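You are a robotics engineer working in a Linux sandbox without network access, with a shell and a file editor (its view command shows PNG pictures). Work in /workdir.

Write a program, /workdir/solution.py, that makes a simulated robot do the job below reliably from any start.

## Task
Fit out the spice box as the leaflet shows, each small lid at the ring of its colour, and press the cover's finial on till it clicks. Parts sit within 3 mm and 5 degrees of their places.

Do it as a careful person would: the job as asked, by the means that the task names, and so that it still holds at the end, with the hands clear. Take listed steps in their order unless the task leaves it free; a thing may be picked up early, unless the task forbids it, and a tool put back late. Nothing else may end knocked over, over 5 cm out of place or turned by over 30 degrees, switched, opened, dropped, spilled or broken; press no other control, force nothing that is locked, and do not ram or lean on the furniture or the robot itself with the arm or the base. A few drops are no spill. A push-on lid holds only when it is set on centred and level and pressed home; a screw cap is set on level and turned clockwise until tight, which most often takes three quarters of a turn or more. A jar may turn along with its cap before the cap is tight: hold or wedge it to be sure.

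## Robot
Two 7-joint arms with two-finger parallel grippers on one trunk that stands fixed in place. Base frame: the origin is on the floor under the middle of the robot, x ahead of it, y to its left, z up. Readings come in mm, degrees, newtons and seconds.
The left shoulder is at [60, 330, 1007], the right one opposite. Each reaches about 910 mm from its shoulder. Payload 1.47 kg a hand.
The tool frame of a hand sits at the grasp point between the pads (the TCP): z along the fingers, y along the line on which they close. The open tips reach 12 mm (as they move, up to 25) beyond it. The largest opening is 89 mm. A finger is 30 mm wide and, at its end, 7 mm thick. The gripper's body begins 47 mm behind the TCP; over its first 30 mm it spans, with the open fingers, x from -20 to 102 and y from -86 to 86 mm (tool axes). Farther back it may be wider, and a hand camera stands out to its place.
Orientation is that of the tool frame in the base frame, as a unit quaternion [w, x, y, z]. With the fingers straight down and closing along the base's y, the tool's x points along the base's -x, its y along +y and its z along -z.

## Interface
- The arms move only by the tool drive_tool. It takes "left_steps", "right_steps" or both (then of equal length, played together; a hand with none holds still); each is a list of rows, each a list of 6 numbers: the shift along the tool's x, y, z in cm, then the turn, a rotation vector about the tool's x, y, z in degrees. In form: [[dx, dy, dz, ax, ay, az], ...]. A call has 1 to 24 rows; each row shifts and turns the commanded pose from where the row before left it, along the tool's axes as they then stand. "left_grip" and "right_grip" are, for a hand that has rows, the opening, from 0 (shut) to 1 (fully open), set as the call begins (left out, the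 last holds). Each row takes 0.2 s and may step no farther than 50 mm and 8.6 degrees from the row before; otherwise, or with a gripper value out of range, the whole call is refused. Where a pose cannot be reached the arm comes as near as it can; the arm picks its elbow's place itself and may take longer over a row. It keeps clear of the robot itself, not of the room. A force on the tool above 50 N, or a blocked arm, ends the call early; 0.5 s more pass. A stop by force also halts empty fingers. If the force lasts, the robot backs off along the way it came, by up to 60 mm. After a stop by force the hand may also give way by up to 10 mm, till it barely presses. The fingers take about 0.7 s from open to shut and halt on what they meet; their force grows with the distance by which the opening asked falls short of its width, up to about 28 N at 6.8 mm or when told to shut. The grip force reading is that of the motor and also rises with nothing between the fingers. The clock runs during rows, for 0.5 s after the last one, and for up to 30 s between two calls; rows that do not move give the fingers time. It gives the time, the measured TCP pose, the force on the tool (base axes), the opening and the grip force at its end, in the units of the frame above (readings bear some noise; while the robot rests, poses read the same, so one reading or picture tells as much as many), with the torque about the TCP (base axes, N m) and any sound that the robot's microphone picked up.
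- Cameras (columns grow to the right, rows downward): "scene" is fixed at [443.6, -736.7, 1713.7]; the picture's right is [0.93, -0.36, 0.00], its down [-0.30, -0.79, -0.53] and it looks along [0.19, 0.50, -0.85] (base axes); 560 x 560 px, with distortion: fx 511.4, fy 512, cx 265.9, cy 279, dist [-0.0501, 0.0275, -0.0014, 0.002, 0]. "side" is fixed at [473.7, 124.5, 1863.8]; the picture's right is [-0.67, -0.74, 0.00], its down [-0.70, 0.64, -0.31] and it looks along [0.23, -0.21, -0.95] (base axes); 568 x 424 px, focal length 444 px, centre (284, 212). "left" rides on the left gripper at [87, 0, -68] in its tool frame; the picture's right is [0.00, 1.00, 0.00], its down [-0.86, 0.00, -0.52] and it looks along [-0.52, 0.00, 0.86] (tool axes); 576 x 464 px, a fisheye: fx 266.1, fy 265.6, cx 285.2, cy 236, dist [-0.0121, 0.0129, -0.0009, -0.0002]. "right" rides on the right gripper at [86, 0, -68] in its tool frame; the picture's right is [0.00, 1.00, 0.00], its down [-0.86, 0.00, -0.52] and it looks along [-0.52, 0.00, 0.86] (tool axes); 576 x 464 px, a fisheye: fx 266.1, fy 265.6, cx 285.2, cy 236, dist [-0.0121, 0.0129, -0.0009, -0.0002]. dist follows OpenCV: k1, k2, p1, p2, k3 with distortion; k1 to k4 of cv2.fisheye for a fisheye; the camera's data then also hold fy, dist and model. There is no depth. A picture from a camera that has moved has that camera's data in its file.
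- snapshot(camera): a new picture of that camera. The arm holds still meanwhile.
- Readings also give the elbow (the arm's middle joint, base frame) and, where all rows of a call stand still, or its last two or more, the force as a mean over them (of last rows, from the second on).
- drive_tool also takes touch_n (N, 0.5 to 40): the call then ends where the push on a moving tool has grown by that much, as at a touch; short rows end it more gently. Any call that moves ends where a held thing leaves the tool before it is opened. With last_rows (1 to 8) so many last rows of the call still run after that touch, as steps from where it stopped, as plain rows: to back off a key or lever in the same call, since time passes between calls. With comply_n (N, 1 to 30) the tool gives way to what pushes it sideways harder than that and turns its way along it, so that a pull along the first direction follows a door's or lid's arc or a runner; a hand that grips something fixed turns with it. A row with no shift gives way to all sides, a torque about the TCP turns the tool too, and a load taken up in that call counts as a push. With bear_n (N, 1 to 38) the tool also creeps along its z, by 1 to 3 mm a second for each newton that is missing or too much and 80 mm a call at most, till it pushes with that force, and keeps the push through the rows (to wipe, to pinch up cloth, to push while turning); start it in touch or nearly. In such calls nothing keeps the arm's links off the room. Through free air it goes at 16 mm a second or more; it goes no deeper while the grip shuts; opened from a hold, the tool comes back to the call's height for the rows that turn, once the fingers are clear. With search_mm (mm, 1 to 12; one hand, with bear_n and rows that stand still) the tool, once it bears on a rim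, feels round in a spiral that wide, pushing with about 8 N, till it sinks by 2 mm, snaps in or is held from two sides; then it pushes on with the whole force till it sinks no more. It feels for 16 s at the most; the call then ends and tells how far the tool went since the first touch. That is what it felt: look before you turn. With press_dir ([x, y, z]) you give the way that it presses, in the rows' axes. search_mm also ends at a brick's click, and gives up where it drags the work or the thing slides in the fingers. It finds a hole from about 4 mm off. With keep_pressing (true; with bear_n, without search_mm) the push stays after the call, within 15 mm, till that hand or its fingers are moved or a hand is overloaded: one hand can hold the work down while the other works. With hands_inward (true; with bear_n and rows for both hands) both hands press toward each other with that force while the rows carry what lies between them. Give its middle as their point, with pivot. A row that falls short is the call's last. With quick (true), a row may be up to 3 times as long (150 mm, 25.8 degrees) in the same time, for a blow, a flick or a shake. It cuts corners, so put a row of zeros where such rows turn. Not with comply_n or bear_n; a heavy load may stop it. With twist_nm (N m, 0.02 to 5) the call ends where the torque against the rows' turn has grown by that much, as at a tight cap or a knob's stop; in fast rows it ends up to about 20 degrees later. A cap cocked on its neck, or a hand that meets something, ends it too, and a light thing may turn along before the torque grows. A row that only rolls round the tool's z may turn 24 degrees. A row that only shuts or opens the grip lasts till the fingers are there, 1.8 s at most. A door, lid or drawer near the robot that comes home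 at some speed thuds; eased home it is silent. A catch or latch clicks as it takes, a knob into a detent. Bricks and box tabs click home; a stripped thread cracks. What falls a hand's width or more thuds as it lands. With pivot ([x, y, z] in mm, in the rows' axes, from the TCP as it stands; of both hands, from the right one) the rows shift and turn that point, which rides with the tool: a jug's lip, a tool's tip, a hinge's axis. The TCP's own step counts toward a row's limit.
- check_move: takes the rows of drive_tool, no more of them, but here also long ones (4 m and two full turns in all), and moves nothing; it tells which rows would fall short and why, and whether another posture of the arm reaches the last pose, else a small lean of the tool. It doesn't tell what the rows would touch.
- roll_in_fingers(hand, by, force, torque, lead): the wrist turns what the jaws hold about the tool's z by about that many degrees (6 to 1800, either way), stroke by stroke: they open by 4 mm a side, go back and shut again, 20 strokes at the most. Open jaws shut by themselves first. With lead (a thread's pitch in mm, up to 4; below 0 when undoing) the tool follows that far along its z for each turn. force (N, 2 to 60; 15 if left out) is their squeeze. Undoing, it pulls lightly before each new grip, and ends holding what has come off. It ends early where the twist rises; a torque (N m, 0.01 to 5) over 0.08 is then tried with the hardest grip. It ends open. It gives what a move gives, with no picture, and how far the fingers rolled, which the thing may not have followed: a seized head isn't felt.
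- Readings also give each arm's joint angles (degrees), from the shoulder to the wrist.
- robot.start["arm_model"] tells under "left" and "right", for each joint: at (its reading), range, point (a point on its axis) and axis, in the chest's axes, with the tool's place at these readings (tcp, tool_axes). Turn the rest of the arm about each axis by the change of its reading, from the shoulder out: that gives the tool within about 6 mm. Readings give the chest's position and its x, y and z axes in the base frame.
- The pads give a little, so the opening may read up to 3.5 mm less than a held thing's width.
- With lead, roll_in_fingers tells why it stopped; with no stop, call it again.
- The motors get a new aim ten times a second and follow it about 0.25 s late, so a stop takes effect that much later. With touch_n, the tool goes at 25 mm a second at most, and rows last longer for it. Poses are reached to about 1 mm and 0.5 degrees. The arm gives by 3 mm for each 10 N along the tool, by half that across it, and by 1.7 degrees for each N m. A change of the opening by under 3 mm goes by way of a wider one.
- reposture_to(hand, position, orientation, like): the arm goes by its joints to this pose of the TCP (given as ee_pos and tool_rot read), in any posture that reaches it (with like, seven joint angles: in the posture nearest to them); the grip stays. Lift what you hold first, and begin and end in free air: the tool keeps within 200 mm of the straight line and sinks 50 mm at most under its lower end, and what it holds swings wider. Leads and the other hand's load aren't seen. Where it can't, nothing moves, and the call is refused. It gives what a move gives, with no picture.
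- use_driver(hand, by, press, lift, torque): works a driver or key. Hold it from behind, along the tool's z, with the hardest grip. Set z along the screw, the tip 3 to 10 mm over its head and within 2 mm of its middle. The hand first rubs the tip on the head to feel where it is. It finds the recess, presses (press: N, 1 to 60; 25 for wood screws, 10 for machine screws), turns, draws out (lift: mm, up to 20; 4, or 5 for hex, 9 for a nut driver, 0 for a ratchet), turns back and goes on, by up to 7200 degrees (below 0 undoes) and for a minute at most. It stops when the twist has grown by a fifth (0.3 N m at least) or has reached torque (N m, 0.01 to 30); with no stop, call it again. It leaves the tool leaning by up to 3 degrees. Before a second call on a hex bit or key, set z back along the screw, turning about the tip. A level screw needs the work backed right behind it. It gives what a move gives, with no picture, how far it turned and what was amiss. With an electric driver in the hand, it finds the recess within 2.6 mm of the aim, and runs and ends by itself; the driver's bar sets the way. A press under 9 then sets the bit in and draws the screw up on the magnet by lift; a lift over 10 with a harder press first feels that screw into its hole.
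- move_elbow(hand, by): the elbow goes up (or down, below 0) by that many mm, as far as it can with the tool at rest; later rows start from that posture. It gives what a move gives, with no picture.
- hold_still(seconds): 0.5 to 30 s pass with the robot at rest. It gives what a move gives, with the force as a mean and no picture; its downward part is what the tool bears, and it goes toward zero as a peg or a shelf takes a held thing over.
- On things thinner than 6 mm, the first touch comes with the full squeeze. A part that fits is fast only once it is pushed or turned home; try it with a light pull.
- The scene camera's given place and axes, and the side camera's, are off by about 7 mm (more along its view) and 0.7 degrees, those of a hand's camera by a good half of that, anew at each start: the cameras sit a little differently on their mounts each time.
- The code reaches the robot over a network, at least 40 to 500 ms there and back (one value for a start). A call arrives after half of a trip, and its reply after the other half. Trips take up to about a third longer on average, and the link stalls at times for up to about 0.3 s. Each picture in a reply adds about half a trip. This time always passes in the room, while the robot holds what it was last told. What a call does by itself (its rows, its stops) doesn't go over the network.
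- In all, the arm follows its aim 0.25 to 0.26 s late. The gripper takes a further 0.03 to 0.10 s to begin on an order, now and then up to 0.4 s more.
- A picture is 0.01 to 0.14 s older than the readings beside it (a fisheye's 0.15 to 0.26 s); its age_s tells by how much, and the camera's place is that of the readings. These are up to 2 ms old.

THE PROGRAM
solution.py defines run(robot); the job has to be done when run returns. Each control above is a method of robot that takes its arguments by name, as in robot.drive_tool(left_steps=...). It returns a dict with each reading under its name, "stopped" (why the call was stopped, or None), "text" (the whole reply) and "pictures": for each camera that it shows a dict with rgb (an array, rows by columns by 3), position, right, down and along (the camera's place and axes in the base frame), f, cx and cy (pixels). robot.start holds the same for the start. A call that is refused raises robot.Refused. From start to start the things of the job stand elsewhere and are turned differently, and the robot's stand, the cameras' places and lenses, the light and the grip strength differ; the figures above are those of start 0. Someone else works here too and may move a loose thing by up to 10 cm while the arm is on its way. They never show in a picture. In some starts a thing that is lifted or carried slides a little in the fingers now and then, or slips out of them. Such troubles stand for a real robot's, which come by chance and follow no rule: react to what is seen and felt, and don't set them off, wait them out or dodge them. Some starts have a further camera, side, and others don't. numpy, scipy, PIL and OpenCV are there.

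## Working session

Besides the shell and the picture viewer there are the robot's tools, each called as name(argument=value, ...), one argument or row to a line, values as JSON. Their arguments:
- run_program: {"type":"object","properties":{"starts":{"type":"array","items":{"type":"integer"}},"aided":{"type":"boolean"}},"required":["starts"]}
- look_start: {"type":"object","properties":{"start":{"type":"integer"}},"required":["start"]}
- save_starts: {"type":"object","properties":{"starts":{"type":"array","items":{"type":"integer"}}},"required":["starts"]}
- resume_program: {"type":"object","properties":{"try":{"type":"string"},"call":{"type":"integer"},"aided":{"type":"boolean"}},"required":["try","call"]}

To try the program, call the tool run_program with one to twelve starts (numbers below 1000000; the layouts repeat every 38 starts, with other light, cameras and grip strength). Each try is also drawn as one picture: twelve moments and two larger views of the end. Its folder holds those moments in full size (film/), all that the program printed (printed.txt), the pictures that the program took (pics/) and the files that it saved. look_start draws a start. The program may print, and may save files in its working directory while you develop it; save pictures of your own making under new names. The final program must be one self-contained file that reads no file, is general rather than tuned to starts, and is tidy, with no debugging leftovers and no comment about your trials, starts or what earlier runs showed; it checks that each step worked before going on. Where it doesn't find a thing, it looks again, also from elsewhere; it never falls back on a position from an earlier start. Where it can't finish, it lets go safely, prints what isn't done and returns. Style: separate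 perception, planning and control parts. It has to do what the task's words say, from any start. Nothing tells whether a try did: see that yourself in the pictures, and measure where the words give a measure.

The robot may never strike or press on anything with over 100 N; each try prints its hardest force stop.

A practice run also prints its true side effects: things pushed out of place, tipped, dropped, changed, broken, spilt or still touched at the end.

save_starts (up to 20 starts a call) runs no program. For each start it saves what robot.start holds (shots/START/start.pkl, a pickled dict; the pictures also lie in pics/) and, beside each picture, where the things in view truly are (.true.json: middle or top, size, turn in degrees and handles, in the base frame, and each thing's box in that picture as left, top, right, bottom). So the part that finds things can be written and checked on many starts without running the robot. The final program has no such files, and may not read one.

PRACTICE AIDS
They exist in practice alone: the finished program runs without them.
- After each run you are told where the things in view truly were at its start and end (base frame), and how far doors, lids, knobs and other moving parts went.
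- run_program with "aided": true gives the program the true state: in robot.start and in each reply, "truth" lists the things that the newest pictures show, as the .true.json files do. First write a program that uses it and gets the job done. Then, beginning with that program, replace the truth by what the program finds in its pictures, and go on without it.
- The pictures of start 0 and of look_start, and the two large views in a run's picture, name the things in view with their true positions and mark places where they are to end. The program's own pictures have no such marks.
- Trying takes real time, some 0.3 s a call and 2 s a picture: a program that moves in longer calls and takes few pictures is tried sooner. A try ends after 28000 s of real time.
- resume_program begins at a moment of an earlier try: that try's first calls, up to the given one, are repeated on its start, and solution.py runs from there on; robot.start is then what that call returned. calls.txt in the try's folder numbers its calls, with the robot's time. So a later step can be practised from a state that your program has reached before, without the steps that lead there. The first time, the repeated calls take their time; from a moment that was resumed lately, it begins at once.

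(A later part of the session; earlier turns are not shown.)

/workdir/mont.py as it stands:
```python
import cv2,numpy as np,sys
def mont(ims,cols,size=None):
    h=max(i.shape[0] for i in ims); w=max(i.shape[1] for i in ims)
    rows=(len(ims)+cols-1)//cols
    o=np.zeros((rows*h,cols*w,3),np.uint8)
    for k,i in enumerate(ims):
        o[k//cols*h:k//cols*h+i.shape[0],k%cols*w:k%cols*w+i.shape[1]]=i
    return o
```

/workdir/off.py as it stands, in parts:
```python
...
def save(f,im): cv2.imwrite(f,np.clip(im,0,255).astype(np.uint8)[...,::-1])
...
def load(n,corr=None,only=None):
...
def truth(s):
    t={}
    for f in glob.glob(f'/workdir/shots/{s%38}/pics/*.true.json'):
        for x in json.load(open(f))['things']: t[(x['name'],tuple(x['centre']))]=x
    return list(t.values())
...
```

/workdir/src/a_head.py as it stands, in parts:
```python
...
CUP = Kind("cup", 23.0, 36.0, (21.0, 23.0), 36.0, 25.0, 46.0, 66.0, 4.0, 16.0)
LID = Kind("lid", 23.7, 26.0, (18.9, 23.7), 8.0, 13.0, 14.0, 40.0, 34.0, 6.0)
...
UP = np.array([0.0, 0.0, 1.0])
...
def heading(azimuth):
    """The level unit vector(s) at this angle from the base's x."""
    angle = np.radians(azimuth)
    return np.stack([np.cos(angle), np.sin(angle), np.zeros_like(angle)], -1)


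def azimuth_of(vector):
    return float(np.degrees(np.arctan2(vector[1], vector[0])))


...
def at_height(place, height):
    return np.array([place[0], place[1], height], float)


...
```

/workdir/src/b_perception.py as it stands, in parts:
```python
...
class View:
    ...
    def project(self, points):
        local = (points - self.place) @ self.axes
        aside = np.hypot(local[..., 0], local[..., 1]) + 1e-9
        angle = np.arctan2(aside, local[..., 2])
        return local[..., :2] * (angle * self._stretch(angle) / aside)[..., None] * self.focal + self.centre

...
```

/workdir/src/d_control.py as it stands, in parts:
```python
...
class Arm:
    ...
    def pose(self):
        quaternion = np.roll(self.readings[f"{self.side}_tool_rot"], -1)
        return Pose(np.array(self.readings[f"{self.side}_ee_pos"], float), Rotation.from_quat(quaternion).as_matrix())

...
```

```bash
cd /workdir && cat build.py dev/wrap.py off.py lg.sh tr.sh dev/x6.py dev/x6b.py; ls runs dev; nproc
```

```text
import sys,glob
s=''.join(open(f).read() for f in sorted(glob.glob('/workdir/src/*.py')))
if 'final' in sys.argv:
    s=''.join(l for l in s.splitlines(True) if not l.rstrip().endswith('#dbg'))
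else:
    for f in sys.argv[1:]:
        if f.isdigit() or f[0].isdigit():
            import off,pickle,numpy as np
            st,pics,_=pickle.load(open(off.rundir(int(f) if f.isdigit() else f)+'/shots.pkl','rb'))
            M={h:off.Mount(pics[h],off.Pose(np.array(st[h+'_ee_pos']),off.q2R(st[h+'_tool_rot']))) for h in('left','right')}
            import re
            log=open(off.rundir(int(f) if f.isdigit() else f)+'/log.txt').read()
            m=re.findall(r'calibrated right .*?array\(\[(.*?)\]\), notch=np.float64\((.*?)\)',log)[-1]
            s+='\nCORR='+repr({h:c.tolist() for h,c in off.corrections(f).items()})+'\nLINER0=([%s],%s)'%m
            s+='\nMOUNTS='+repr({h:(m.place.tolist(),m.axes.tolist()) for h,m in M.items()})+'\n'
        else: s+=open(f).read()
    s+=open('/workdir/dev/wrap.py').read()
compile(s,'solution.py','exec')
open('/workdir/solution.py','w').write(s); print(len(s.splitlines()),'lines')


# ---- development wrapper ----
import pickle as _pickle, traceback as _tb, time as _time
np.set_printoptions(suppress=True, precision=2, linewidth=220)
_LOG = None
def trace(*a):
    print("   #", *[round(x, 2) if isinstance(x, float) else x for x in a], file=_LOG, flush=True)
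class _Spy:
    def __init__(s, robot):
        s._r = robot; s.start = robot.start; s.Refused = robot.Refused; s.n = 0; s.shots = []; s.last = robot.start; s.cmd = {}
    def __getattr__(s, name):
        f = getattr(s._r, name)
        def call(**kw):
            s.n += 1
            r = f(**kw)
            if name == "snapshot":
                c = kw["camera"]
                s.shots.append((s.n, c, {k: v for k, v in r["pictures"][c].items() if k != "rgb"}, s.last[c + "_ee_pos"], s.last[c + "_opening"], (r.get("truth"), s.last[c + "_tool_rot"], s.last[c + "_joint angles"])))
                print(s.n, "snap", c, file=_LOG, flush=True)
            else:
                s.prev = s.last; s.last = r
                h = kw.get("hand") or ("left" if "left_steps" in kw else "right")
                o = {k: (round(v, 2) if isinstance(v, float) else v) for k, v in kw.items() if "steps" not in k and k not in ("hand", "position", "orientation", "like", "press_dir")}
                if name == "reposture_to": s.cmd[h] = Pose(np.array(kw["position"]), Rotation.from_quat(np.roll(kw["orientation"], -1)).as_matrix())
                now = Pose(np.array(r[h + "_ee_pos"]), Rotation.from_quat(np.roll(r[h + "_tool_rot"], -1)).as_matrix())
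                if h not in s.cmd or r["stopped"] or "bear_n" in kw or np.linalg.norm(s.cmd[h].place - np.array(s.prev.get(h + "_ee_pos"))) > 6: s.cmd[h] = now
                else:
                    for row in kw.get(h + "_steps", ()): p, A = s.cmd[h]; s.cmd[h] = Pose(p + A @ row[:3] * 10, A @ turned(row[3:]))
                o = {k.split("_")[-1] if "grip" in k else k: v for k, v in o.items()}
                err = "n" + str((now.place - s.cmd[h].place).round(1)) + str((s.cmd[h].axes @ turn_between(s.cmd[h].axes, now.axes)).round(1))
                extra = {k[:22]: str(v)[:60] for k, v in r.items() if k not in _KNOWN and "allow" not in k and not k.startswith("stopped")}
                print(s.n, r["clock"], h[0], len(kw.get(h + "_steps", ())), o or "", r[h + "_ee_pos"], err, "F", r[h + "_force"], "o", r[h + "_opening"], r[h + "_grip_force"],
                      np.array(r[h + "_joint angles"]).round().astype(int), (r["stopped"] or "").replace("stopped in ", "")[:75], extra or "", file=_LOG, flush=True)
                if "search_mm" in kw or "bear_n" in kw: print("      ", [l for l in r["text"].split("\n") if l.split(":")[0] not in _KNOWN and "allow" not in l], file=_LOG, flush=True)
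            return r
        return call
_KNOWN = {"stopped", "text", "clock", "chest position", "chest axes", "truth", "pictures"} | {h + "_" + k for h in ("left", "right") for k in ("ee_pos", "tool_rot", "force", "mean force", "moment", "opening", "grip_force", "joint angles", "elbow")}
_run = run
def run(robot):
    global _LOG
    _LOG = open("log.txt", "w"); spy = _Spy(robot); t = _time.time()
    try:
        _run(spy)
    except Exception:
        _tb.print_exc(); _tb.print_exc(file=_LOG)
    print("real", round(_time.time() - t), "cpu", round(_time.process_time()), "clock", spy.last["clock"], "calls", spy.n)
    _LOG.close()
    _pickle.dump(({k: v for k, v in spy.start.items() if k != "pictures"}, {c: {k: v for k, v in p.items() if k != "rgb"} for c, p in spy.start["pictures"].items()}, spy.shots), open("shots.pkl", "wb"))

def resumed(robot, fitted=None, covered=False):
    robot.start = dict(robot.start)
    robot.start["pictures"] = {c: robot.snapshot(camera=c)["pictures"][c] for c in ("left", "right")}
    job = Job(robot); sc = job.scene
    for a in (job.left, job.right): a.mount.place, a.mount.axes = map(np.array, MOUNTS[a.side]); a.mount.correction = np.array(CORR[a.side])
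    sc.liner = Liner(np.array(LINER0[0]), LINER0[1], 1.0); sc.bench = sc.liner.middle[2] - LINER_TOP; sc.box = sc.level(sc.liner.middle, 30)
    if fitted: sc.fitted = [{"-": None, "c": CUP, "l": LID}[c] for c in fitted]
    sc.covered = covered
    print("   # calibrated left", job.left.mount.correction, file=_LOG); print("   # calibrated right", job.right.mount.correction, sc.liner, file=_LOG)
    _pickle.dump(MOUNTS, open("mounts.pkl", "wb"))
    return job
import pickle,time,sys,glob,os,json
exec(''.join(open(f).read() for f in sorted(glob.glob('/workdir/src/*.py'))))
from mont import mont
np.set_printoptions(suppress=True,precision=2,linewidth=190)
def trace(*a): print('  #',*a)
def q2R(q): return Rotation.from_quat(np.roll(q,-1)).as_matrix()
def save(f,im): cv2.imwrite(f,np.clip(im,0,255).astype(np.uint8)[...,::-1])
def rundir(n): return glob.glob(f'/workdir/runs/{int(n):03d}_*')[0] if isinstance(n,int) else '/workdir/runs/'+n
def corrections(n):
    import re
    out=[]
    for l in open(rundir(n)+'/log.txt'):
        m=re.search(r'calibrated (\w+ )?\[(.*?)\]',l)
        if m: out.append(((m.group(1) or '').strip(),np.array(m.group(2).split(),float)))
    return {(h or ('left','right')[min(i,1)]):c for i,(h,c) in enumerate(out)}
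def load(n,corr=None,only=None):
    d=rundir(n); st,pics,shots=pickle.load(open(d+'/shots.pkl','rb'))
    M={h:Mount(pics[h],Pose(np.array(st[h+'_ee_pos']),q2R(st[h+'_tool_rot']))) for h in('left','right')}
    if os.path.exists(d+'/mounts.pkl'):
        for h,(p,a) in pickle.load(open(d+'/mounts.pkl','rb')).items(): M[h].place,M[h].axes=np.array(p),np.array(a)
    for h,c in (corrections(n) if corr is None else corr).items(): M[h].correction=np.array(c,float)
    V={}; files=sorted(f for f in glob.glob(d+'/pics/*.png') if not os.path.basename(f).startswith('000'))
    files=files[len(files)-len(shots):]
    for f,(k,c,p,tcp,o,truth) in zip(files,shots):
        if c in M and (only is None or k in only):
            V[k]=View(dict(p,rgb=cv2.imread(f)[...,::-1]),M[c],np.array(tcp),o); V[k].truth=truth; V[k].cam=c; V[k].opening=o
    return V
def truth(s):
    t={}
    for f in glob.glob(f'/workdir/shots/{s%38}/pics/*.true.json'):
        for x in json.load(open(f))['things']: t[(x['name'],tuple(x['centre']))]=x
    return list(t.values())
def ortho(v,mid,half,step=0.25): return v.sample(grid_around(np.array(mid,float),half,step))[0][::-1,::-1]
def polar(v,mid,r0,r1,step=0.1,n=1080):
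    return v.sample(np.array(mid,float)+heading(np.linspace(-180,180,n,endpoint=False))[None]*np.arange(r0,r1,step)[:,None,None])[0]
#!/bin/bash
# lg.sh dir from to
awk -v a=$2 -v b=$3 '{ if ($1 ~ /^[0-9]+$/) n=$1; if (n>=a && n<=b) print }' runs/$1/log.txt | grep -v ' snap ' | sed 's/  */ /g; s/n\[[^]]*\]\[[^]]*\] //; s/, / /g; s/np.float64//g; s/array//g; s/\(\.[0-9][0-9]\)[0-9]*/\1/g' | cut -c1-${4:-190}
#!/bin/bash
# tr.sh dir pattern
awk '{ if ($1 ~ /^[0-9]+$/) n=$1; else print n, $0 }' runs/$1/log.txt | grep -E "${2:-.}" | sed 's/  */ /g; s/np.float64//g; s/array//g; s/\(\.[0-9][0-9]\)[0-9]*/\1/g; s/Liner(middle=(//; s/Circle(middle=(//; s/[(),]//g; s/ # / /; s/\[ /[/g; s/ \]/]/g' | cut -c1-${3:-200}

def inspect_views(job):
    for back, aside in ((10, 0), (60, -80), (60, 80), (120, 0)):
        job.look_at(job.right, job.scene.box, 210, back, aside)
def run(robot):
    job = resumed(robot, STATE); arm = job.right; sc = job.scene
    job.make_safe(); job.survey()
    inspect_views(job)
    for k, (r, az) in enumerate(POINTS):
        part = min(job.find(KIND), key=lambda p: apart(p.place, sc.box))
        spot = job.level(sc.box + r * heading(az), HEIGHT)
        job.pick(arm, job.bring_near(part), spot)
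        job.carry(arm, job.pose_for(arm, spot, []))
        trace("drop", spot, part.mismatch is not None and COLOURS[part.mismatch.argmin()])
        arm.release(KIND.opening)
        inspect_views(job)

def inspect_views(job):
    for back, aside in ((10, 0), (60, -80), (60, 80), (120, 0)):
        job.look_at(job.right, job.scene.box, 210, back, aside)
def run(robot):
    job = resumed(robot, STATE); arm = job.right; sc = job.scene
    job.make_safe(); job.survey()
    inspect_views(job)
    for k, (r, az) in enumerate(POINTS):
        part = min(job.find(KIND), key=lambda p: apart(p.place, sc.box))
        spot = job.level(sc.box + r * heading(az), HEIGHT)
        job.pick(arm, job.bring_near(part), spot)
        job.carry(arm, job.pose_for(arm, spot, []))
        trace("drop", spot, part.mismatch is not None and COLOURS[part.mismatch.argmin()])
        arm.release(KIND.opening)
        inspect_views(job)
STATE="cccccccc"; KIND=LID; HEIGHT=68; POINTS=((45,10),(85,100),(80,-120),(112,150),(60,185),(30,120),(95,-60),(105,-160))
dev:
base.py
e1.py
e2.py
e3.py
wrap.py
x1.py
x2.py
x3.py
x4.py
x5.py
x6.py
x6a.py
x6b.py

runs:
003_start0
004_start0
005_start0
005_start7
006_start0
007_start0
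008_start0
009_start7
010_start0
010_start28
010_start32
011_start32
012_start32
013_start32
014_start32
015_start32
016_start32
017_start32
018_start32
019_start1
019_start2
019_start28
019_start3
019_start4
019_start5
020_start1
021_start1
2
```

```bash
cd /workdir && cat > t9.py <<'EOF'
from off import *
for run in ('020_start1','021_start1'):
    V=load(run); ks=sorted(V)[-4:]
    print(run,ks)
    T={}
    for k in ks:
        for t in V[k].truth[0] or []: T[t['name'],tuple(t['centre'])]=t
    for t in T.values(): print({k:v for k,v in t.items() if k not in('box',)})
    save(f'v/{run}.png',np.vstack([np.hstack([V[k].image for k in ks[:2]]),np.hstack([V[k].image for k in ks[2:]])]))
EOF
python3 t9.py | cut -c1-220; ./tr.sh 019_start3 TROUBLE; ./tr.sh 019_start28 TROUBLE; ./tr.sh 019_start4 TROUBLE; grep -h "left the tool" runs/0*/log.txt | cut -c1-120
```

```text
020_start1 [95, 97, 99, 101]
{'name': 'spice box', 'centre': [770.0, -150.0, 755.0], 'size': [209.0, 209.0, 30.0], 'yaw': -90.0, 'tilt': 0, 'foot_top_z': [740.0, 770.0]}
{'name': 'wooden liner', 'centre': [769.0, -151.0, 752.0], 'size': [194.0, 193.0, 16.0], 'yaw': -89.0, 'tilt': 0, 'foot_top_z': [744.0, 760.0]}
{'name': 'spice cup', 'centre': [600.0, 281.0, 758.0], 'size': [46.0, 46.0, 36.0], 'yaw': -93.0, 'tilt': 0, 'foot_top_z': [740.0, 776.0]}
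{'name': 'white cup lid', 'centre': [658.0, -382.0, 753.0], 'size': [47.0, 47.0, 26.0], 'yaw': -87.0, 'tilt': 0, 'foot_top_z': [740.0, 765.0]}
{'name': 'spice cup', 'centre': [698.0, -151.0, 771.0], 'size': [46.0, 46.0, 36.0], 'yaw': -129.0, 'tilt': 36, 'foot_top_z': [738.0, 804.0]}
{'name': 'red cup lid', 'centre': [577.0, -466.0, 753.0], 'size': [47.0, 47.0, 26.0], 'yaw': -78.0, 'tilt': 0, 'foot_top_z': [740.0, 765.0]}
{'name': 'spice cup', 'centre': [728.0, -204.0, 772.0], 'size': [46.0, 46.0, 36.0], 'yaw': -122.0, 'tilt': 42, 'foot_top_z': [737.0, 806.0]}
{'name': 'orange cup lid', 'centre': [702.0, -580.0, 753.0], 'size': [47.0, 47.0, 26.0], 'yaw': -74.0, 'tilt': 0, 'foot_top_z': [740.0, 765.0]}
{'name': 'spice cup', 'centre': [804.0, -152.0, 788.0], 'size': [46.0, 46.0, 36.0], 'yaw': -132.0, 'tilt': 41, 'foot_top_z': [759.0, 816.0]}
{'name': 'yellow cup lid', 'centre': [571.0, -325.0, 753.0], 'size': [47.0, 47.0, 26.0], 'yaw': -87.0, 'tilt': 0, 'foot_top_z': [740.0, 765.0]}
{'name': 'spice cup', 'centre': [688.0, 294.0, 758.0], 'size': [46.0, 46.0, 36.0], 'yaw': -89.0, 'tilt': 0, 'foot_top_z': [740.0, 776.0]}
{'name': 'green cup lid', 'centre': [650.0, -469.0, 753.0], 'size': [47.0, 47.0, 26.0], 'yaw': -91.0, 'tilt': 0, 'foot_top_z': [740.0, 765.0]}
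{'name': 'spice cup', 'centre': [640.0, -70.0, 763.0], 'size': [46.0, 46.0, 36.0], 'yaw': -124.0, 'tilt': 90, 'foot_top_z': [738.0, 788.0]}
{'name': 'blue cup lid', 'centre': [626.0, -572.0, 753.0], 'size': [47.0, 47.0, 26.0], 'yaw': -91.0, 'tilt': 0, 'foot_top_z': [740.0, 765.0]}
{'name': 'spice cup', 'centre': [757.0, -73.0, 783.0], 'size': [46.0, 46.0, 36.0], 'yaw': -104.0, 'tilt': 16, 'foot_top_z': [758.0, 809.0]}
{'name': 'purple cup lid', 'centre': [589.0, -395.0, 753.0], 'size': [47.0, 47.0, 26.0], 'yaw': -88.0, 'tilt': 0, 'foot_top_z': [740.0, 765.0]}
021_start1 [140, 142, 144, 149]
{'name': 'spice box', 'centre': [769.0, -150.0, 755.0], 'size': [209.0, 209.0, 30.0], 'yaw': -90.0, 'tilt': 0, 'foot_top_z': [740.0, 770.0]}
{'name': 'wooden liner', 'centre': [768.0, -150.0, 752.0], 'size': [194.0, 193.0, 16.0], 'yaw': -89.0, 'tilt': 0, 'foot_top_z': [744.0, 760.0]}
{'name': 'spice cup', 'centre': [700.0, -150.0, 762.0], 'size': [46.0, 46.0, 36.0], 'yaw': -127.0, 'tilt': 0, 'foot_top_z': [744.0, 780.0]}
{'name': 'white cup lid', 'centre': [783.0, -83.0, 757.0], 'size': [47.0, 47.0, 26.0], 'yaw': -79.0, 'tilt': 0, 'foot_top_z': [744.0, 769.0]}
{'name': 'spice cup', 'centre': [725.0, -97.0, 762.0], 'size': [46.0, 46.0, 36.0], 'yaw': -133.0, 'tilt': 0, 'foot_top_z': [744.0, 780.0]}
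{'name': 'red cup lid', 'centre': [767.0, -134.0, 793.0], 'size': [47.0, 47.0, 26.0], 'yaw': -61.0, 'tilt': 0, 'foot_top_z': [780.0, 805.0]}
{'name': 'spice cup', 'centre': [597.0, 89.0, 758.0], 'size': [46.0, 46.0, 36.0], 'yaw': -79.0, 'tilt': 0, 'foot_top_z': [740.0, 776.0]}
{'name': 'orange cup lid', 'centre': [808.0, -221.0, 778.0], 'size': [47.0, 47.0, 26.0], 'yaw': -55.0, 'tilt': 19, 'foot_top_z': [757.0, 798.0]}
{'name': 'spice cup', 'centre': [581.0, -41.0, 758.0], 'size': [46.0, 46.0, 36.0], 'yaw': -115.0, 'tilt': 0, 'foot_top_z': [740.0, 776.0]}
{'name': 'yellow cup lid', 'centre': [722.0, -257.0, 764.0], 'size': [47.0, 47.0, 26.0], 'yaw': -48.0, 'tilt': 65, 'foot_top_z': [728.0, 799.0]}
{'name': 'spice cup', 'centre': [727.0, -203.0, 762.0], 'size': [46.0, 46.0, 36.0], 'yaw': -126.0, 'tilt': 0, 'foot_top_z': [744.0, 780.0]}
{'name': 'green cup lid', 'centre': [702.0, -150.0, 790.0], 'size': [47.0, 47.0, 26.0], 'yaw': -67.0, 'tilt': 25, 'foot_top_z': [765.0, 815.0]}
{'name': 'spice cup', 'centre': [768.0, -150.0, 762.0], 'size': [46.0, 46.0, 36.0], 'yaw': -127.0, 'tilt': 0, 'foot_top_z': [744.0, 780.0]}
{'name': 'blue cup lid', 'centre': [659.0, -189.0, 764.0], 'size': [47.0, 47.0, 26.0], 'yaw': -61.0, 'tilt': 65, 'foot_top_z': [732.0, 795.0]}
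{'name': 'spice cup', 'centre': [665.0, 88.0, 758.0], 'size': [46.0, 46.0, 36.0], 'yaw': -94.0, 'tilt': 0, 'foot_top_z': [740.0, 776.0]}
{'name': 'purple cup lid', 'centre': [655.0, -80.0, 753.0], 'size': [47.0, 47.0, 26.0], 'yaw': 174.0, 'tilt': 136, 'foot_top_z': [722.0, 784.0]}
110 TROUBLE fit_cup 1 it slipped out of the fingers 197.3
243 TROUBLE fit_cup 3 the cup is not to be seen 401.6
285 TROUBLE fit_cup 3 the cup is not to be seen 471.6
327 TROUBLE fit_cup 3 the cup is not to be seen 542.7
372 TROUBLE fit_cup 3 the cup is not to be seen 617.8
414 TROUBLE fit_cup 3 the cup is not to be seen 685.2
459 TROUBLE fit_cup 3 the cup is not to be seen 760.8
33 TROUBLE seat_liner Poseplace=[835.44 146.54 755.42] axes=[[0.88 -0.47 0.]
51 TROUBLE seat_liner Poseplace=[835.44 146.54 755.42] axes=[[0.88 -0.47 0.]
121 TROUBLE fit_cup 0 it slipped out of the fingers 214.3
146 TROUBLE fit_cup 0 it slipped out of the fingers 252.7
295 TROUBLE fit_cup 4 the cup is not to be seen 473.9
340 TROUBLE fit_cup 4 the cup is not to be seen 546.9
388 TROUBLE fit_cup 4 the cup is not to be seen 621.2
439 TROUBLE fit_cup 4 the cup is not to be seen 703.1
484 TROUBLE fit_cup 4 the cup is not to be seen 775.7
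526 TROUBLE fit_cup 4 the cup is not to be seen 844.5
105 TROUBLE fit_cup 1 the cup is not where it was 184.6
287 TROUBLE fit_lid 5 it slipped out of the fingers 473.1
33.4 go r [ 652.6 -477.9  790.7] e[ 1.  -1.6  0. ] [-0.1 -0.2  0.1] F[0.1, -0.8, -0.4] M[0.01, -0.08, 0.02] o0.0/20.1 q[
94.6 go r [ 809.4 -431.2  834.6] e[14.4 14.6  0. ] [ 4.1 -1.7  0.4] F[-0.1, -0.1, 2.0] M[-0.01, 0.06, 0.03] o0.2/23.0 q[
26 45.9 l 7  [808.2, 131.7, 820.3] F [1.0, 0.4, 0.1] o 0.0 20.6 [  0  54  21  77 -74  22  71] row 6 (left hand): the hel
10 29.4 l 8  [804.7, 128.8, 801.3] n[0. 0. 0.][0. 0. 0.] F [-0.8, -0.4, 0.5] o 0.3 20.1 [ 26  54 -15  82 -28   5  49] ro
19 43.2 l 8  [803.2, 125.5, 804.7] n[0. 0. 0.][0. 0. 0.] F [0.4, 0.4, -0.9] o 0.0 22.2 [ 33  56 -22  81 -22  11  56] row
85 148.3 l 8  [864.9, 184.9, 788.3] n[0. 0. 0.][0. 0. 0.] F [0.3, -0.3, 0.9] o 0.0 21.6 [  9  64   0  66 -12   7  13] ro
94 161.1 l 8  [863.5, 185.7, 790.8] n[0. 0. 0.][0. 0. 0.] F [-0.5, -0.4, 0.3] o 0.0 22.5 [  5  64   7  67 -12   8   4] r
29 53.6 l 16  [787.9, -34.5, 816.5] n[0. 0. 0.][0. 0. 0.] F [0.0, 0.1, -0.1] o 0.0 19.4 [ -6  75  48  67 -62  11   7] ro
121 214.3 r 14  [711.7, -123.5, 840.9] n[0. 0. 0.][0. 0. 0.] F [0.0, -1.5, 0.0] o 0.3 18.3 [ 14  35  -2 108 -42  -7  38]
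146 252.7 r 15  [704.3, -34.7, 842.3] n[0. 0. 0.][0. 0. 0.] F [0.3, -1.8, -0.3] o 0.0 21.0 [ 22  38   0 105 -22  -5  19]
110 197.3 r 13  [720.0, -74.4, 843.2] n[0. 0. 0.][0. 0. 0.] F [0.1, -1.6, -0.7] o 0.1 19.8 [ 33  38 -14 103  -6   2  19]
287 473.1 r 15  [660.2, -305.0, 856.4] n[0. 0. 0.][0. 0. 0.] F [-0.1, 1.8, -0.4] o 0.1 21.9 [  5  20  -3 130  -6  -8   7
```

View /workdir/v/020_start1.png

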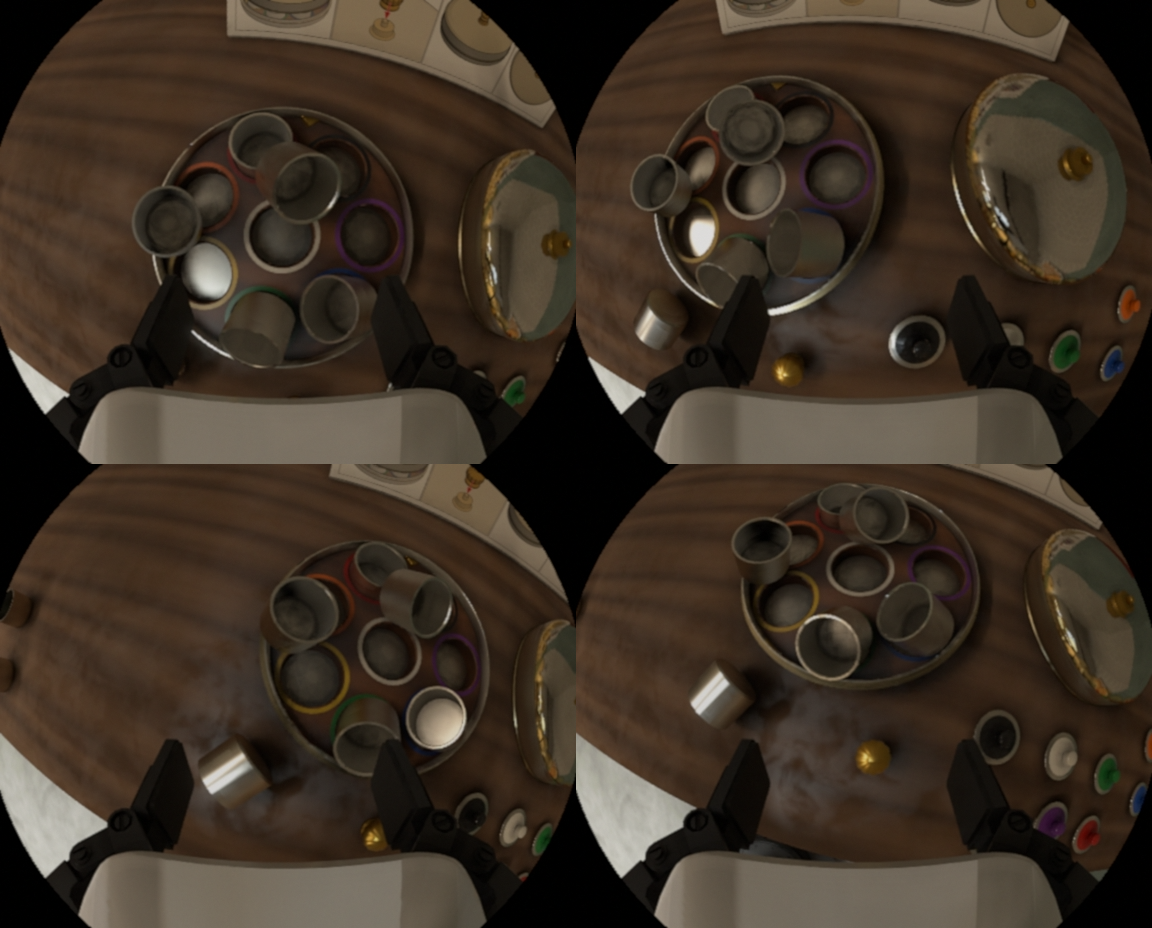

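View /workdir/v/021_start1.png

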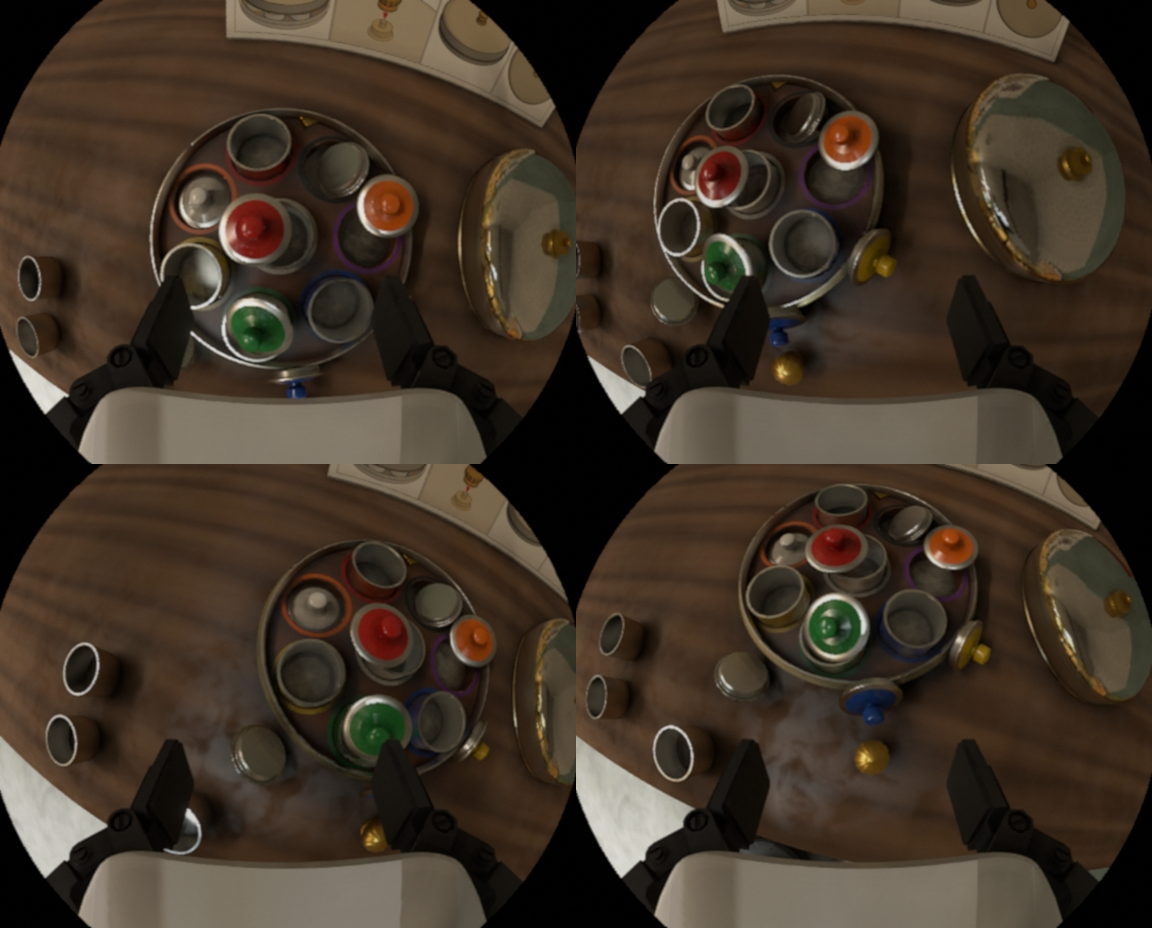

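```bash
cd /workdir && cat > stray.py <<'EOF'
Ring = namedtuple("Ring", "radius height facing walled")
Shape = namedtuple("Shape", "rings walls")
SHAPES = {CUP: Shape((Ring(23.0, 36.0, 1, True), Ring(23.0, 0.0, -1, True), Ring(21.0, 36.0, 1, False)), ((23.0, 0.0, 36.0),)),
          LID: Shape((Ring(23.7, 7.0, 1, True), Ring(23.7, 7.0, -1, False), Ring(18.9, 8.0, 1, False), Ring(7.3, 25.0, 1, False), Ring(20.0, 0.0, -1, False)), ((7.3, 15.0, 25.0),))}


class Edges:
    """A view's edges at some blur, as complex numbers with twice the angle of their run."""

    def __init__(self, view, blur):
        down, right = np.gradient(cv2.GaussianBlur(view.image, (0, 0), 0.6), axis=(0, 1))
        runs = ((down - 1j * right) ** 2).sum(-1)
        runs *= view.clear / (cv2.dilate(np.abs(runs), np.ones((3, 3), np.uint8)) + 40.0)
        runs = gaussian_filter(runs, blur) * (1 + blur / 2)
        self.view, self.runs = view, (runs / np.maximum(np.abs(runs), 1.0)).astype(np.complex64)

    def at(self, points):
        """The points' pixels as complex numbers, the edges there, and which of them are in sight."""
        pixels = self.view.project(points)
        columns, rows = np.moveaxis(np.clip(np.rint(pixels).astype(int), 0, np.array(self.runs.shape[::-1]) - 1), -1, 0)
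        return pixels @ (1, 1j), self.runs[rows, columns], self.view.clear[rows, columns]

    def step(self, points, pixels, directions):
        return self.view.project(points + directions) @ (1, 1j) - pixels


def unit(v):
    return v / (np.linalg.norm(v, axis=-1, keepdims=True) + 1e-9)


def directions(count):
    """Unit vectors spread evenly over the upper half of a sphere."""
    height = (np.arange(count) + 0.5) / count
    return heading(np.arange(count) * 137.5) * np.sqrt(1 - height ** 2)[:, None] + height[:, None] * UP


def circles_in_space(edges, low, high, radius, count, step=2.0):
    """The middles and normals of the likeliest circles of a radius, at any slant, within a block."""
    margin = int(radius / step) + 1
    grid = np.stack(np.meshgrid(*(np.arange(a - margin * step, b + margin * step, step) for a, b in zip(low, high)), indexing="ij"), -1)
    pairs = np.triu_indices(3)
    tensor = 0.0
    for view in edges:
        pixels, runs, _ = view.at(grid)
        steps = np.stack([view.step(grid, pixels, axis) for axis in np.eye(3)])
        steps /= np.sqrt((np.abs(steps) ** 2).sum(0) / 2)
        tensor = tensor + (runs.conj() * steps[pairs[0]] * steps[pairs[1]]).real.astype(np.float32)
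    inner = grid[margin:-margin, margin:-margin, margin:-margin]
    best, normals = np.full(inner.shape[:3], -np.inf), np.zeros(inner.shape)
    for normal in directions(120):
        first = unit(np.cross(normal, (1.0, 0.1, 0.0)))
        total = np.zeros(inner.shape[:3], np.float32)
        for angle in np.linspace(0, 2 * np.pi, 24, endpoint=False):
            spoke = np.cos(angle) * first + np.sin(angle) * np.cross(normal, first)
            run = np.cross(normal, spoke)
            weights = ((2 - np.eye(3)) * np.outer(run, run))[pairs].astype(np.float32)
            corner = margin + np.rint(spoke * radius / step).astype(int)
            total += np.einsum("k,kxyz->xyz", weights, tensor[(slice(None), *(slice(c, c + n) for c, n in zip(corner, total.shape)))])
        normals[total > best] = normal
        best = np.maximum(best, total)
    peaks = np.nonzero(best == maximum_filter(best, 3))
    order = np.argsort(-best[peaks])[:count]
    return inner[peaks][order], normals[peaks][order], best[peaks][order] / 24 / len(edges)


def shape_score(edges, shape, places, ups):
    """How well the views' edges run along the outline of a part at each of these poses (-1..1)."""
    total, seen, whole = 0.0, 0.0, 0.0
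    for view in edges:
        eye = view.view.place - places
        above = (eye * ups).sum(-1, keepdims=True)
        toward = eye - above * ups
        away = np.linalg.norm(toward, axis=-1, keepdims=True)
        frames = np.stack([unit(toward), np.cross(ups, unit(toward)), ups], 1)
        points, runs, shown = [], [], []
        for ring in shape.rings:
            spokes = heading(np.linspace(0, 360, int(ring.radius + 4), endpoint=False))
            points.append(ring.radius * spokes + ring.height * UP)
            runs.append(np.cross(UP, spokes))
            shown.append((ring.facing * (above - ring.height) > 0) | (ring.walled & (away * spokes[:, 0] > ring.radius)))
        for radius, low, high in shape.walls:
            for side in (-1, 1):
                line = np.linspace((0.1 * radius, side * radius, low), (0.1 * radius, side * radius, high), int((high - low) / 5) + 2)[1:-1]
                points.append(line)
                runs.append(np.tile(UP, (len(line), 1)))
                shown.append(np.tile(away > 2 * radius, len(line)))
        points = places[:, None] + np.vstack(points) @ frames
        pixels, found, clear = view.at(points)
        steps = view.step(points, pixels, np.vstack(runs) @ frames)
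        weights = np.hstack(shown) * np.abs(steps)
        total += (weights * (found.conj() * np.exp(2j * np.angle(steps))).real).sum(1)
        seen += (weights * clear).sum(1)
        whole += weights.sum(1)
    return total / np.maximum(seen, 0.7 * whole)


def lowest(kind, places, ups):
    """The height of the lowest point of a part at each pose."""
    slant = np.sqrt(np.maximum(1 - ups[..., 2] ** 2, 0))
    return places[..., 2] + np.min([ring.height * ups[..., 2] - ring.radius * slant for ring in SHAPES[kind].rings], axis=0)


def find_strays(views, kind, near, bench, half=130):
    shape, rng = SHAPES[kind], np.random.default_rng(0)
    t0=time.time()
    middles, normals, sc = circles_in_space([Edges(view, 1.6) for view in views], at_height(near, bench + 4) - (half, half, 0),
                                        at_height(near, bench + 80) + (half, half, 0), shape.rings[0].radius - 1, 250)
    global DBG; DBG=(middles,normals,sc); print('coarse',time.time()-t0)
    heights = sorted({ring.height for ring in shape.rings[:2]})
    ups = np.vstack([sign * normals for sign in (1, -1) for _ in heights])
    places = np.vstack([middles - height * sign * normals for sign in (1, -1) for height in heights])
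    middle = kind.height / 2
    for blur, spread, keep in ((2.0, 2.0, 400), (1.4, 1.4, 150), (0.9, 0.8, 60), (0.5, 0.4, 60)):
        edges = [Edges(view, blur) for view in views]
        scores = shape_score(edges, shape, places, ups) - (lowest(kind, places, ups) < bench - 2 - 2 * spread)
        order = np.argsort(-scores)[:keep]
        places, ups, scores = places[order], ups[order], scores[order]
        for _ in range(int(16000 / keep)):
            size = spread * rng.uniform(0.2, 1.0, (len(ups), 1))
            new_ups = unit(ups + rng.normal(size=ups.shape) * size / 20)
            new_places = places + middle * (ups - new_ups) + rng.normal(size=ups.shape) * size
            new = shape_score(edges, shape, new_places, new_ups) - (lowest(kind, new_places, new_ups) < bench - 2 - 2 * spread)
            better = new > scores
            places[better], ups[better], scores[better] = new_places[better], new_ups[better], new[better]
        keepers = []
        for k in np.argsort(-scores):
            if all(np.linalg.norm(places[k] - places[j]) + 20 * np.linalg.norm(ups[k] - ups[j]) > 5 for j in keepers):
                keepers.append(k)
        places, ups, scores = places[keepers], ups[keepers], scores[keepers]
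    print('all',time.time()-t0)
    return places, ups, scores
EOF
cat > t10.py <<'EOF'
from off import *
from scipy.ndimage import gaussian_filter
exec(open('stray.py').read())
def test(run,kind,near,ks=None,n=14):
    V=load(run); ks=ks or sorted(V)[-4:]; views=[V[k] for k in ks]
    T={}
    for k in ks:
        for t in V[k].truth[0] or []: T[t['name'],tuple(t['centre'])]=t
    T=list(T.values())
    P,U,S=find_strays(views,kind,np.array(near,float),739.7)
    for p,u,s in list(zip(P,U,S))[:n]:
        c=p+u*kind.height/2; t=min(T,key=lambda t:np.linalg.norm(c-t['centre']))
        print(f'{s:.2f}',c.round(0),round(np.degrees(np.arccos(u[2]))),round(azimuth_of(u)),'|',t['name'],t['tilt'],f"d={np.linalg.norm(c-t['centre']):.1f}")
if __name__=='__main__':
    test('020_start1',CUP,(750,-150,740),n=18)
    test('021_start1',LID,(750,-150,740),n=22)
EOF
python3 t10.py
```

```text
coarse 25.333744287490845
all 43.65616798400879
0.68 [757. -73. 783.] 17 -81 | spice cup 16 d=0.6
0.66 [757. -73. 784.] 163 94 | spice cup 16 d=0.9
0.66 [ 728. -204.  772.] 139 -86 | spice cup 42 d=0.5
0.63 [ 697. -151.  772.] 145 -10 | spice cup 36 d=1.2
0.62 [ 698. -151.  771.] 35 169 | spice cup 36 d=0.5
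0.61 [ 728. -203.  772.] 40 95 | spice cup 42 d=0.9
0.56 [ 804. -152.  788.] 39 -133 | spice cup 41 d=0.7
0.50 [ 805. -152.  787.] 138 51 | spice cup 41 d=1.0
0.39 [628. -73. 771.] 63 52 | spice cup 90 d=14.8
0.39 [ 831. -119.  762.] 178 2 | spice cup 41 d=49.6
0.37 [635. -77. 770.] 60 55 | spice cup 90 d=10.7
0.36 [723. -96. 767.] 53 130 | spice cup 16 d=44.6
0.35 [ 831. -118.  762.] 4 -123 | spice cup 41 d=49.9
0.35 [723. -96. 766.] 129 -50 | spice cup 16 d=44.5
0.34 [724. -98. 769.] 142 -51 | spice cup 16 d=43.5
0.33 [724. -98. 769.] 38 133 | spice cup 16 d=43.9
0.33 [ 892. -162.  766.] 121 173 | spice cup 41 d=91.3
0.33 [ 768. -151.  765.] 148 -47 | spice box 0 d=10.6
coarse 24.65797781944275
all 44.461841344833374
0.78 [ 807. -221.  778.] 18 122 | orange cup lid 19 d=0.7
0.74 [ 767. -134.  794.] 1 159 | red cup lid 0 d=0.7
0.69 [ 810. -224.  765.] 163 -52 | orange cup lid 19 d=13.2
0.62 [ 767. -134.  781.] 178 -99 | red cup lid 0 d=11.8
0.61 [ 727. -203.  774.] 178 120 | spice cup 0 d=11.6
0.60 [ 703. -153.  781.] 163 -44 | green cup lid 25 d=9.5
0.58 [ 701. -150.  793.] 18 152 | green cup lid 25 d=2.8
0.58 [725. -97. 772.] 175 -114 | spice cup 0 d=10.0
0.56 [ 829. -120.  773.] 173 -147 | white cup lid 0 d=60.8
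0.54 [ 706. -151.  776.] 156 -8 | green cup lid 25 d=15.0
0.50 [ 831. -188.  757.] 137 -87 | orange cup lid 19 d=45.3
0.47 [767. -68. 774.] 124 -91 | white cup lid 0 d=27.9
0.47 [792. -51. 771.] 56 77 | white cup lid 0 d=35.9
0.47 [797. -52. 771.] 56 75 | white cup lid 0 d=36.6
0.47 [726. -93. 766.] 161 88 | spice cup 0 d=5.3
0.46 [763. -59. 759.] 120 -86 | white cup lid 0 d=31.5
0.45 [784. -83. 752.] 174 6 | white cup lid 0 d=5.3
0.45 [785. -50. 771.] 56 81 | white cup lid 0 d=35.9
0.45 [774. -56. 777.] 58 89 | white cup lid 0 d=34.7
0.45 [762. -44. 763.] 67 95 | white cup lid 0 d=44.3
0.45 [767. -66. 771.] 121 -90 | white cup lid 0 d=27.4
0.45 [724. -96. 787.] 2 178 | spice cup 0 d=24.7
```

```bash
cd /workdir && cat > t11.py <<'EOF'
from off import *
from scipy.ndimage import gaussian_filter
exec(open('stray.py').read())
def local(views,kind,c,tilt):
    shape=SHAPES[kind]; rng=np.random.default_rng(0)
    az=np.arange(0,360,10.); ups=heading(az)*np.sin(np.radians(tilt))+UP*np.cos(np.radians(tilt))
    places=np.array(c)-ups*kind.height/2
    E=[Edges(v,0.6) for v in views]
    s=shape_score(E,shape,places,ups)
    for it in range(150):
        size=0.3*rng.uniform(.2,1,(len(ups),1))
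        nu=unit(ups+rng.normal(size=ups.shape)*size/20); npl=places+kind.height/2*(ups-nu)+rng.normal(size=ups.shape)*size
        n=shape_score(E,shape,npl,nu)-(np.linalg.norm(npl+nu*kind.height/2-c,axis=1)>2); b=n>s
        places[b],ups[b],s[b]=npl[b],nu[b],n[b]
    k=s.argmax(); return places[k],ups[k],s[k]
def draw(v,kind,p,u,half=42,z=5):
    c=v.project(p+u*kind.height/2); 
    M=np.float32([[z,0,(half-c[0])*z],[0,z,(half-c[1])*z]])
    im=cv2.warpAffine(v.image,M,(2*half*z,2*half*z),flags=cv2.INTER_CUBIC)
    im=255*(np.clip(im,0,255)/255)**0.65
    a=unit(np.cross(u,(1,.1,0))); b=np.cross(u,a)
    for r in SHAPES[kind].rings:
        for t in np.linspace(0,6.283,14,endpoint=False):
            q=(v.project(p+u*r.height+r.radius*(a*np.cos(t)+b*np.sin(t)))-c+half)*z
            cv2.circle(im,tuple(int(x) for x in q.round()),1,(0,255,255) if r.facing>0 else (255,0,255),-1)
    return cv2.resize(im,(280,280),interpolation=cv2.INTER_AREA)
rows=[]
for run,kind,items in (('020_start1',CUP,[((640,-70,763),90)]),('021_start1',LID,[((722,-257,764),65),((659,-189,764),65),((655,-80,753),136),((702,-150,790),25)])):
    V=load(run); views=[V[k] for k in sorted(V)[-4:]]
    for c,t in items:
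        p,u,s=local(views,kind,np.array(c,float),t)
        print(c,t,s,(p+u*kind.height/2).round(1),np.degrees(np.arccos(u[2])),azimuth_of(u), [round(float(shape_score([Edges(v,0.6)],SHAPES[kind],p[None],u[None])[0]),2) for v in views])
        rows.append(np.hstack([draw(v,kind,p,u) for v in views]))
save('v/a.png',np.vstack(rows))
EOF
python3 t11.py
```

```text
(640, -70, 763) 90 0.45579911048402955 [639.2 -70.  763.3] 90.4139504525806 147.90178861537478 [0.0, 0.43, 0.48, 0.46]
(722, -257, 764) 65 0.46447827511121786 [ 722.  -257.8  764.6] 66.4470917654647 -112.94984099943565 [0.0, 0.46, 0.48, 0.45]
(659, -189, 764) 65 0.2946939196707246 [ 657.9 -189.2  763.4] 63.55271849035774 -157.50892651305819 [0.0, 0.4, 0.02, 0.38]
(655, -80, 753) 136 0.4239413864064449 [654.  -79.9 753.6] 135.72174047218542 140.79654208334574 [0.03, 0.5, 0.37, 0.42]
(702, -150, 790) 25 0.6556370965573355 [ 701.3 -150.1  790.7] 25.5862490383068 152.36921344278053 [0.57, 0.52, 0.76, 0.74]
```

View /workdir/v/a.png

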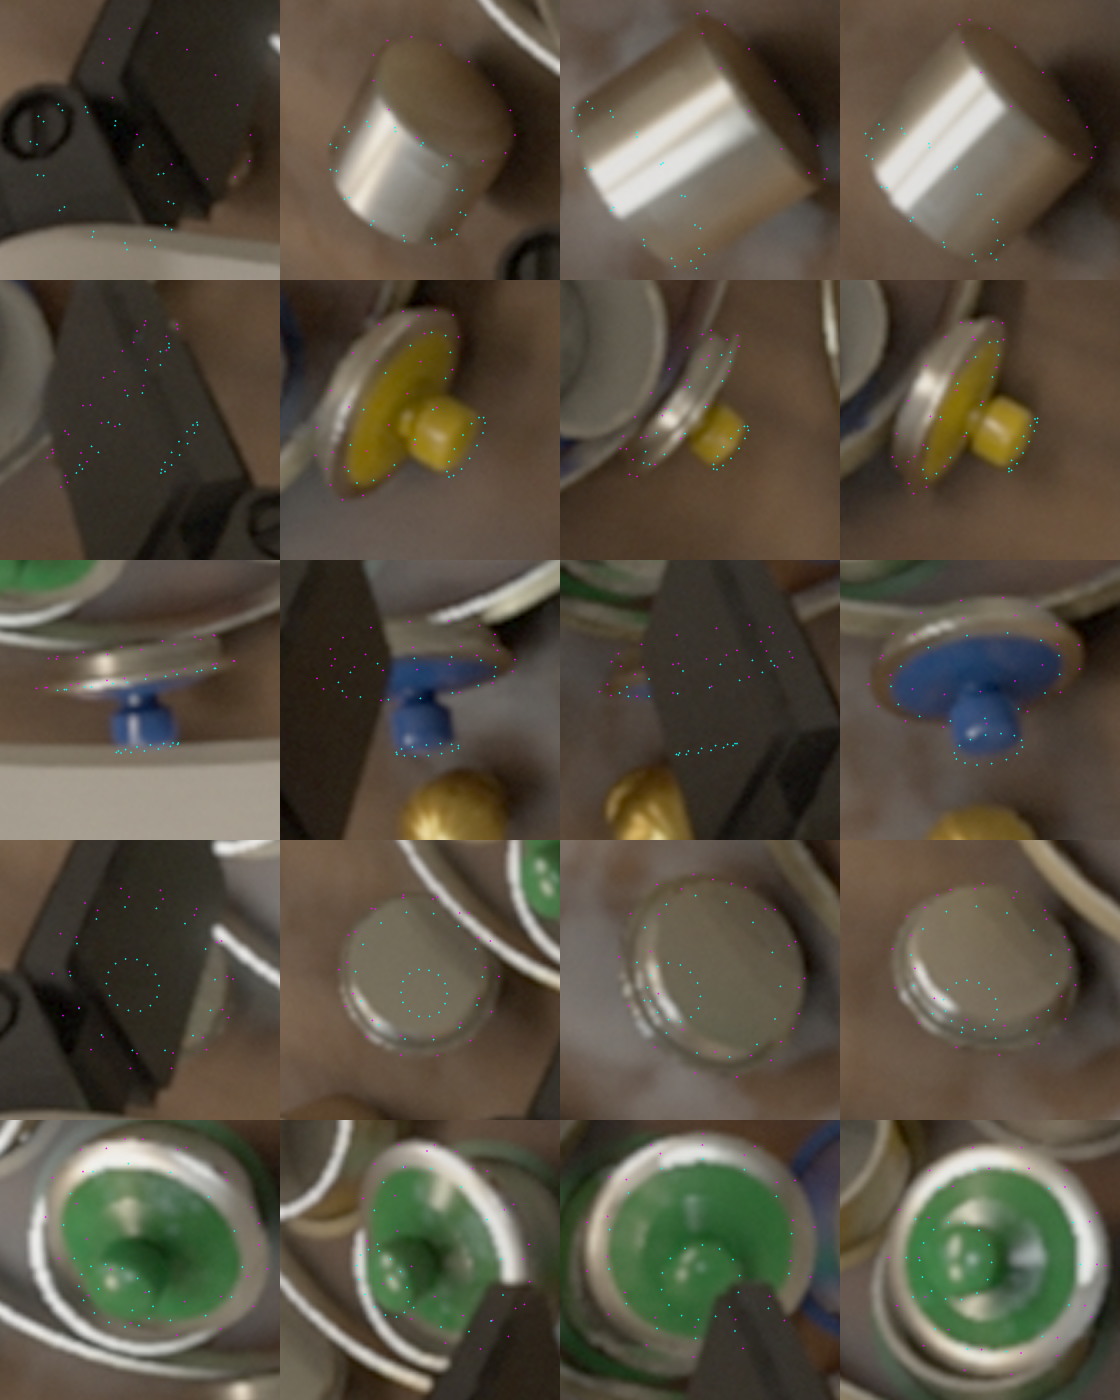

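```bash
cd /workdir && ls runs/020_start1 | head; head -5 runs/020_start1/calls.txt | cut -c1-150; ./tr.sh 019_start1 "calibrated|rim|boss|finial|pick cover" 160; wc -l runs/020_start1/calls.txt; tail -1 runs/020_start1/log.txt | cut -c1-60; python3 - <<'EOF'
import pickle
st=pickle.load(open('/workdir/shots/0/start.pkl','rb'))
for j in st['arm_model']['right']['joints'] if 'joints' in st['arm_model']['right'] else st['arm_model']['right'].items(): print(j)
EOF
grep -l check_move dev/*.py; grep -h -i -m3 "check_move" runs/*/calls.txt | head -3 | cut -c1-200
```

```text
calls.txt
film
film.png
log.txt
mounts.pkl
pics
printed.txt
shots.pkl
solution.py
1 2.8 s drive_tool
2 6.8 s reposture_to
3 9.7 s drive_tool
4 14.4 s reposture_to
5 17.8 s drive_tool
18 calibrated left [-1.72 -1.47 0.49 0.22 0.24 0.27] [845.02 167.85 756.76] notch=12.79 score=0.75 0.87
57 calibrated right [-0.54 2.02 -6.15 -0.06 0.17 0.1] [768.98 -150.33 760.57] notch=1.04 score=0.67 0.36
74 part finial [621. -197.] 0.23 
331 rim [769.23 -149.63 770.57] score=0.75 [769.07 -148.66 760.57] notch=1.25 score=0.87
333 pick cover [823.5  -415.29 803.07] score=0.67 [-0.5 -1.29 62.5] 38 -6.27
346 boss 0.79 [0.47 0.12 62.5]
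348 pick finial [622.55 -199.04 762.57] score=0.77 [1.55 -2.04 22.] 38 13.34
353 boss [769.3  -149.15 825.07] score=0.82 Circlemiddle=[769.36 -148.96 832.57] score=0.73 held 0.44 [0.66 -0.2 0.]
356 finial gap -0.9 snap
200 runs/020_start1/calls.txt
101 snap right
('at', [89.41, -33.51, -61.11, 124.0, -29.9, 75.81, -139.03])
('range', [[-175.0, 175.0], [-116.0, 118.0], [-175.0, 175.0], [-3.0, 181.0], [-175.0, 175.0], [-95.0, 178.0], [-175.0, 175.0]])
('point', [[60.0, -330.0, 0.0], [60.0, -330.0, 0.0], [58.3, -491.7, 244.3], [104.5, -471.1, 258.3], [393.1, -271.9, 239.4], [393.1, -271.9, 239.4], [450.5, -222.1, 142.4]])
('axis', [[0.0, 0.0, 1.0], [-0.9999, 0.0102, 0.0], [-0.0057, -0.552, 0.8338], [-0.4756, 0.735, 0.4833], [0.7324, 0.6352, -0.2453], [-0.6552, 0.7555, 0.0002], [-0.0002, 0.0, -1.0]])
('slides', [False, False, False, False, False, False, False])
('tcp', [450.5, -222.1, -7.4])
('tool_axes', [[-1.0, 0.0006, 0.0002], [0.0006, 1.0, 0.0], [-0.0002, 0.0, -1.0]])
```

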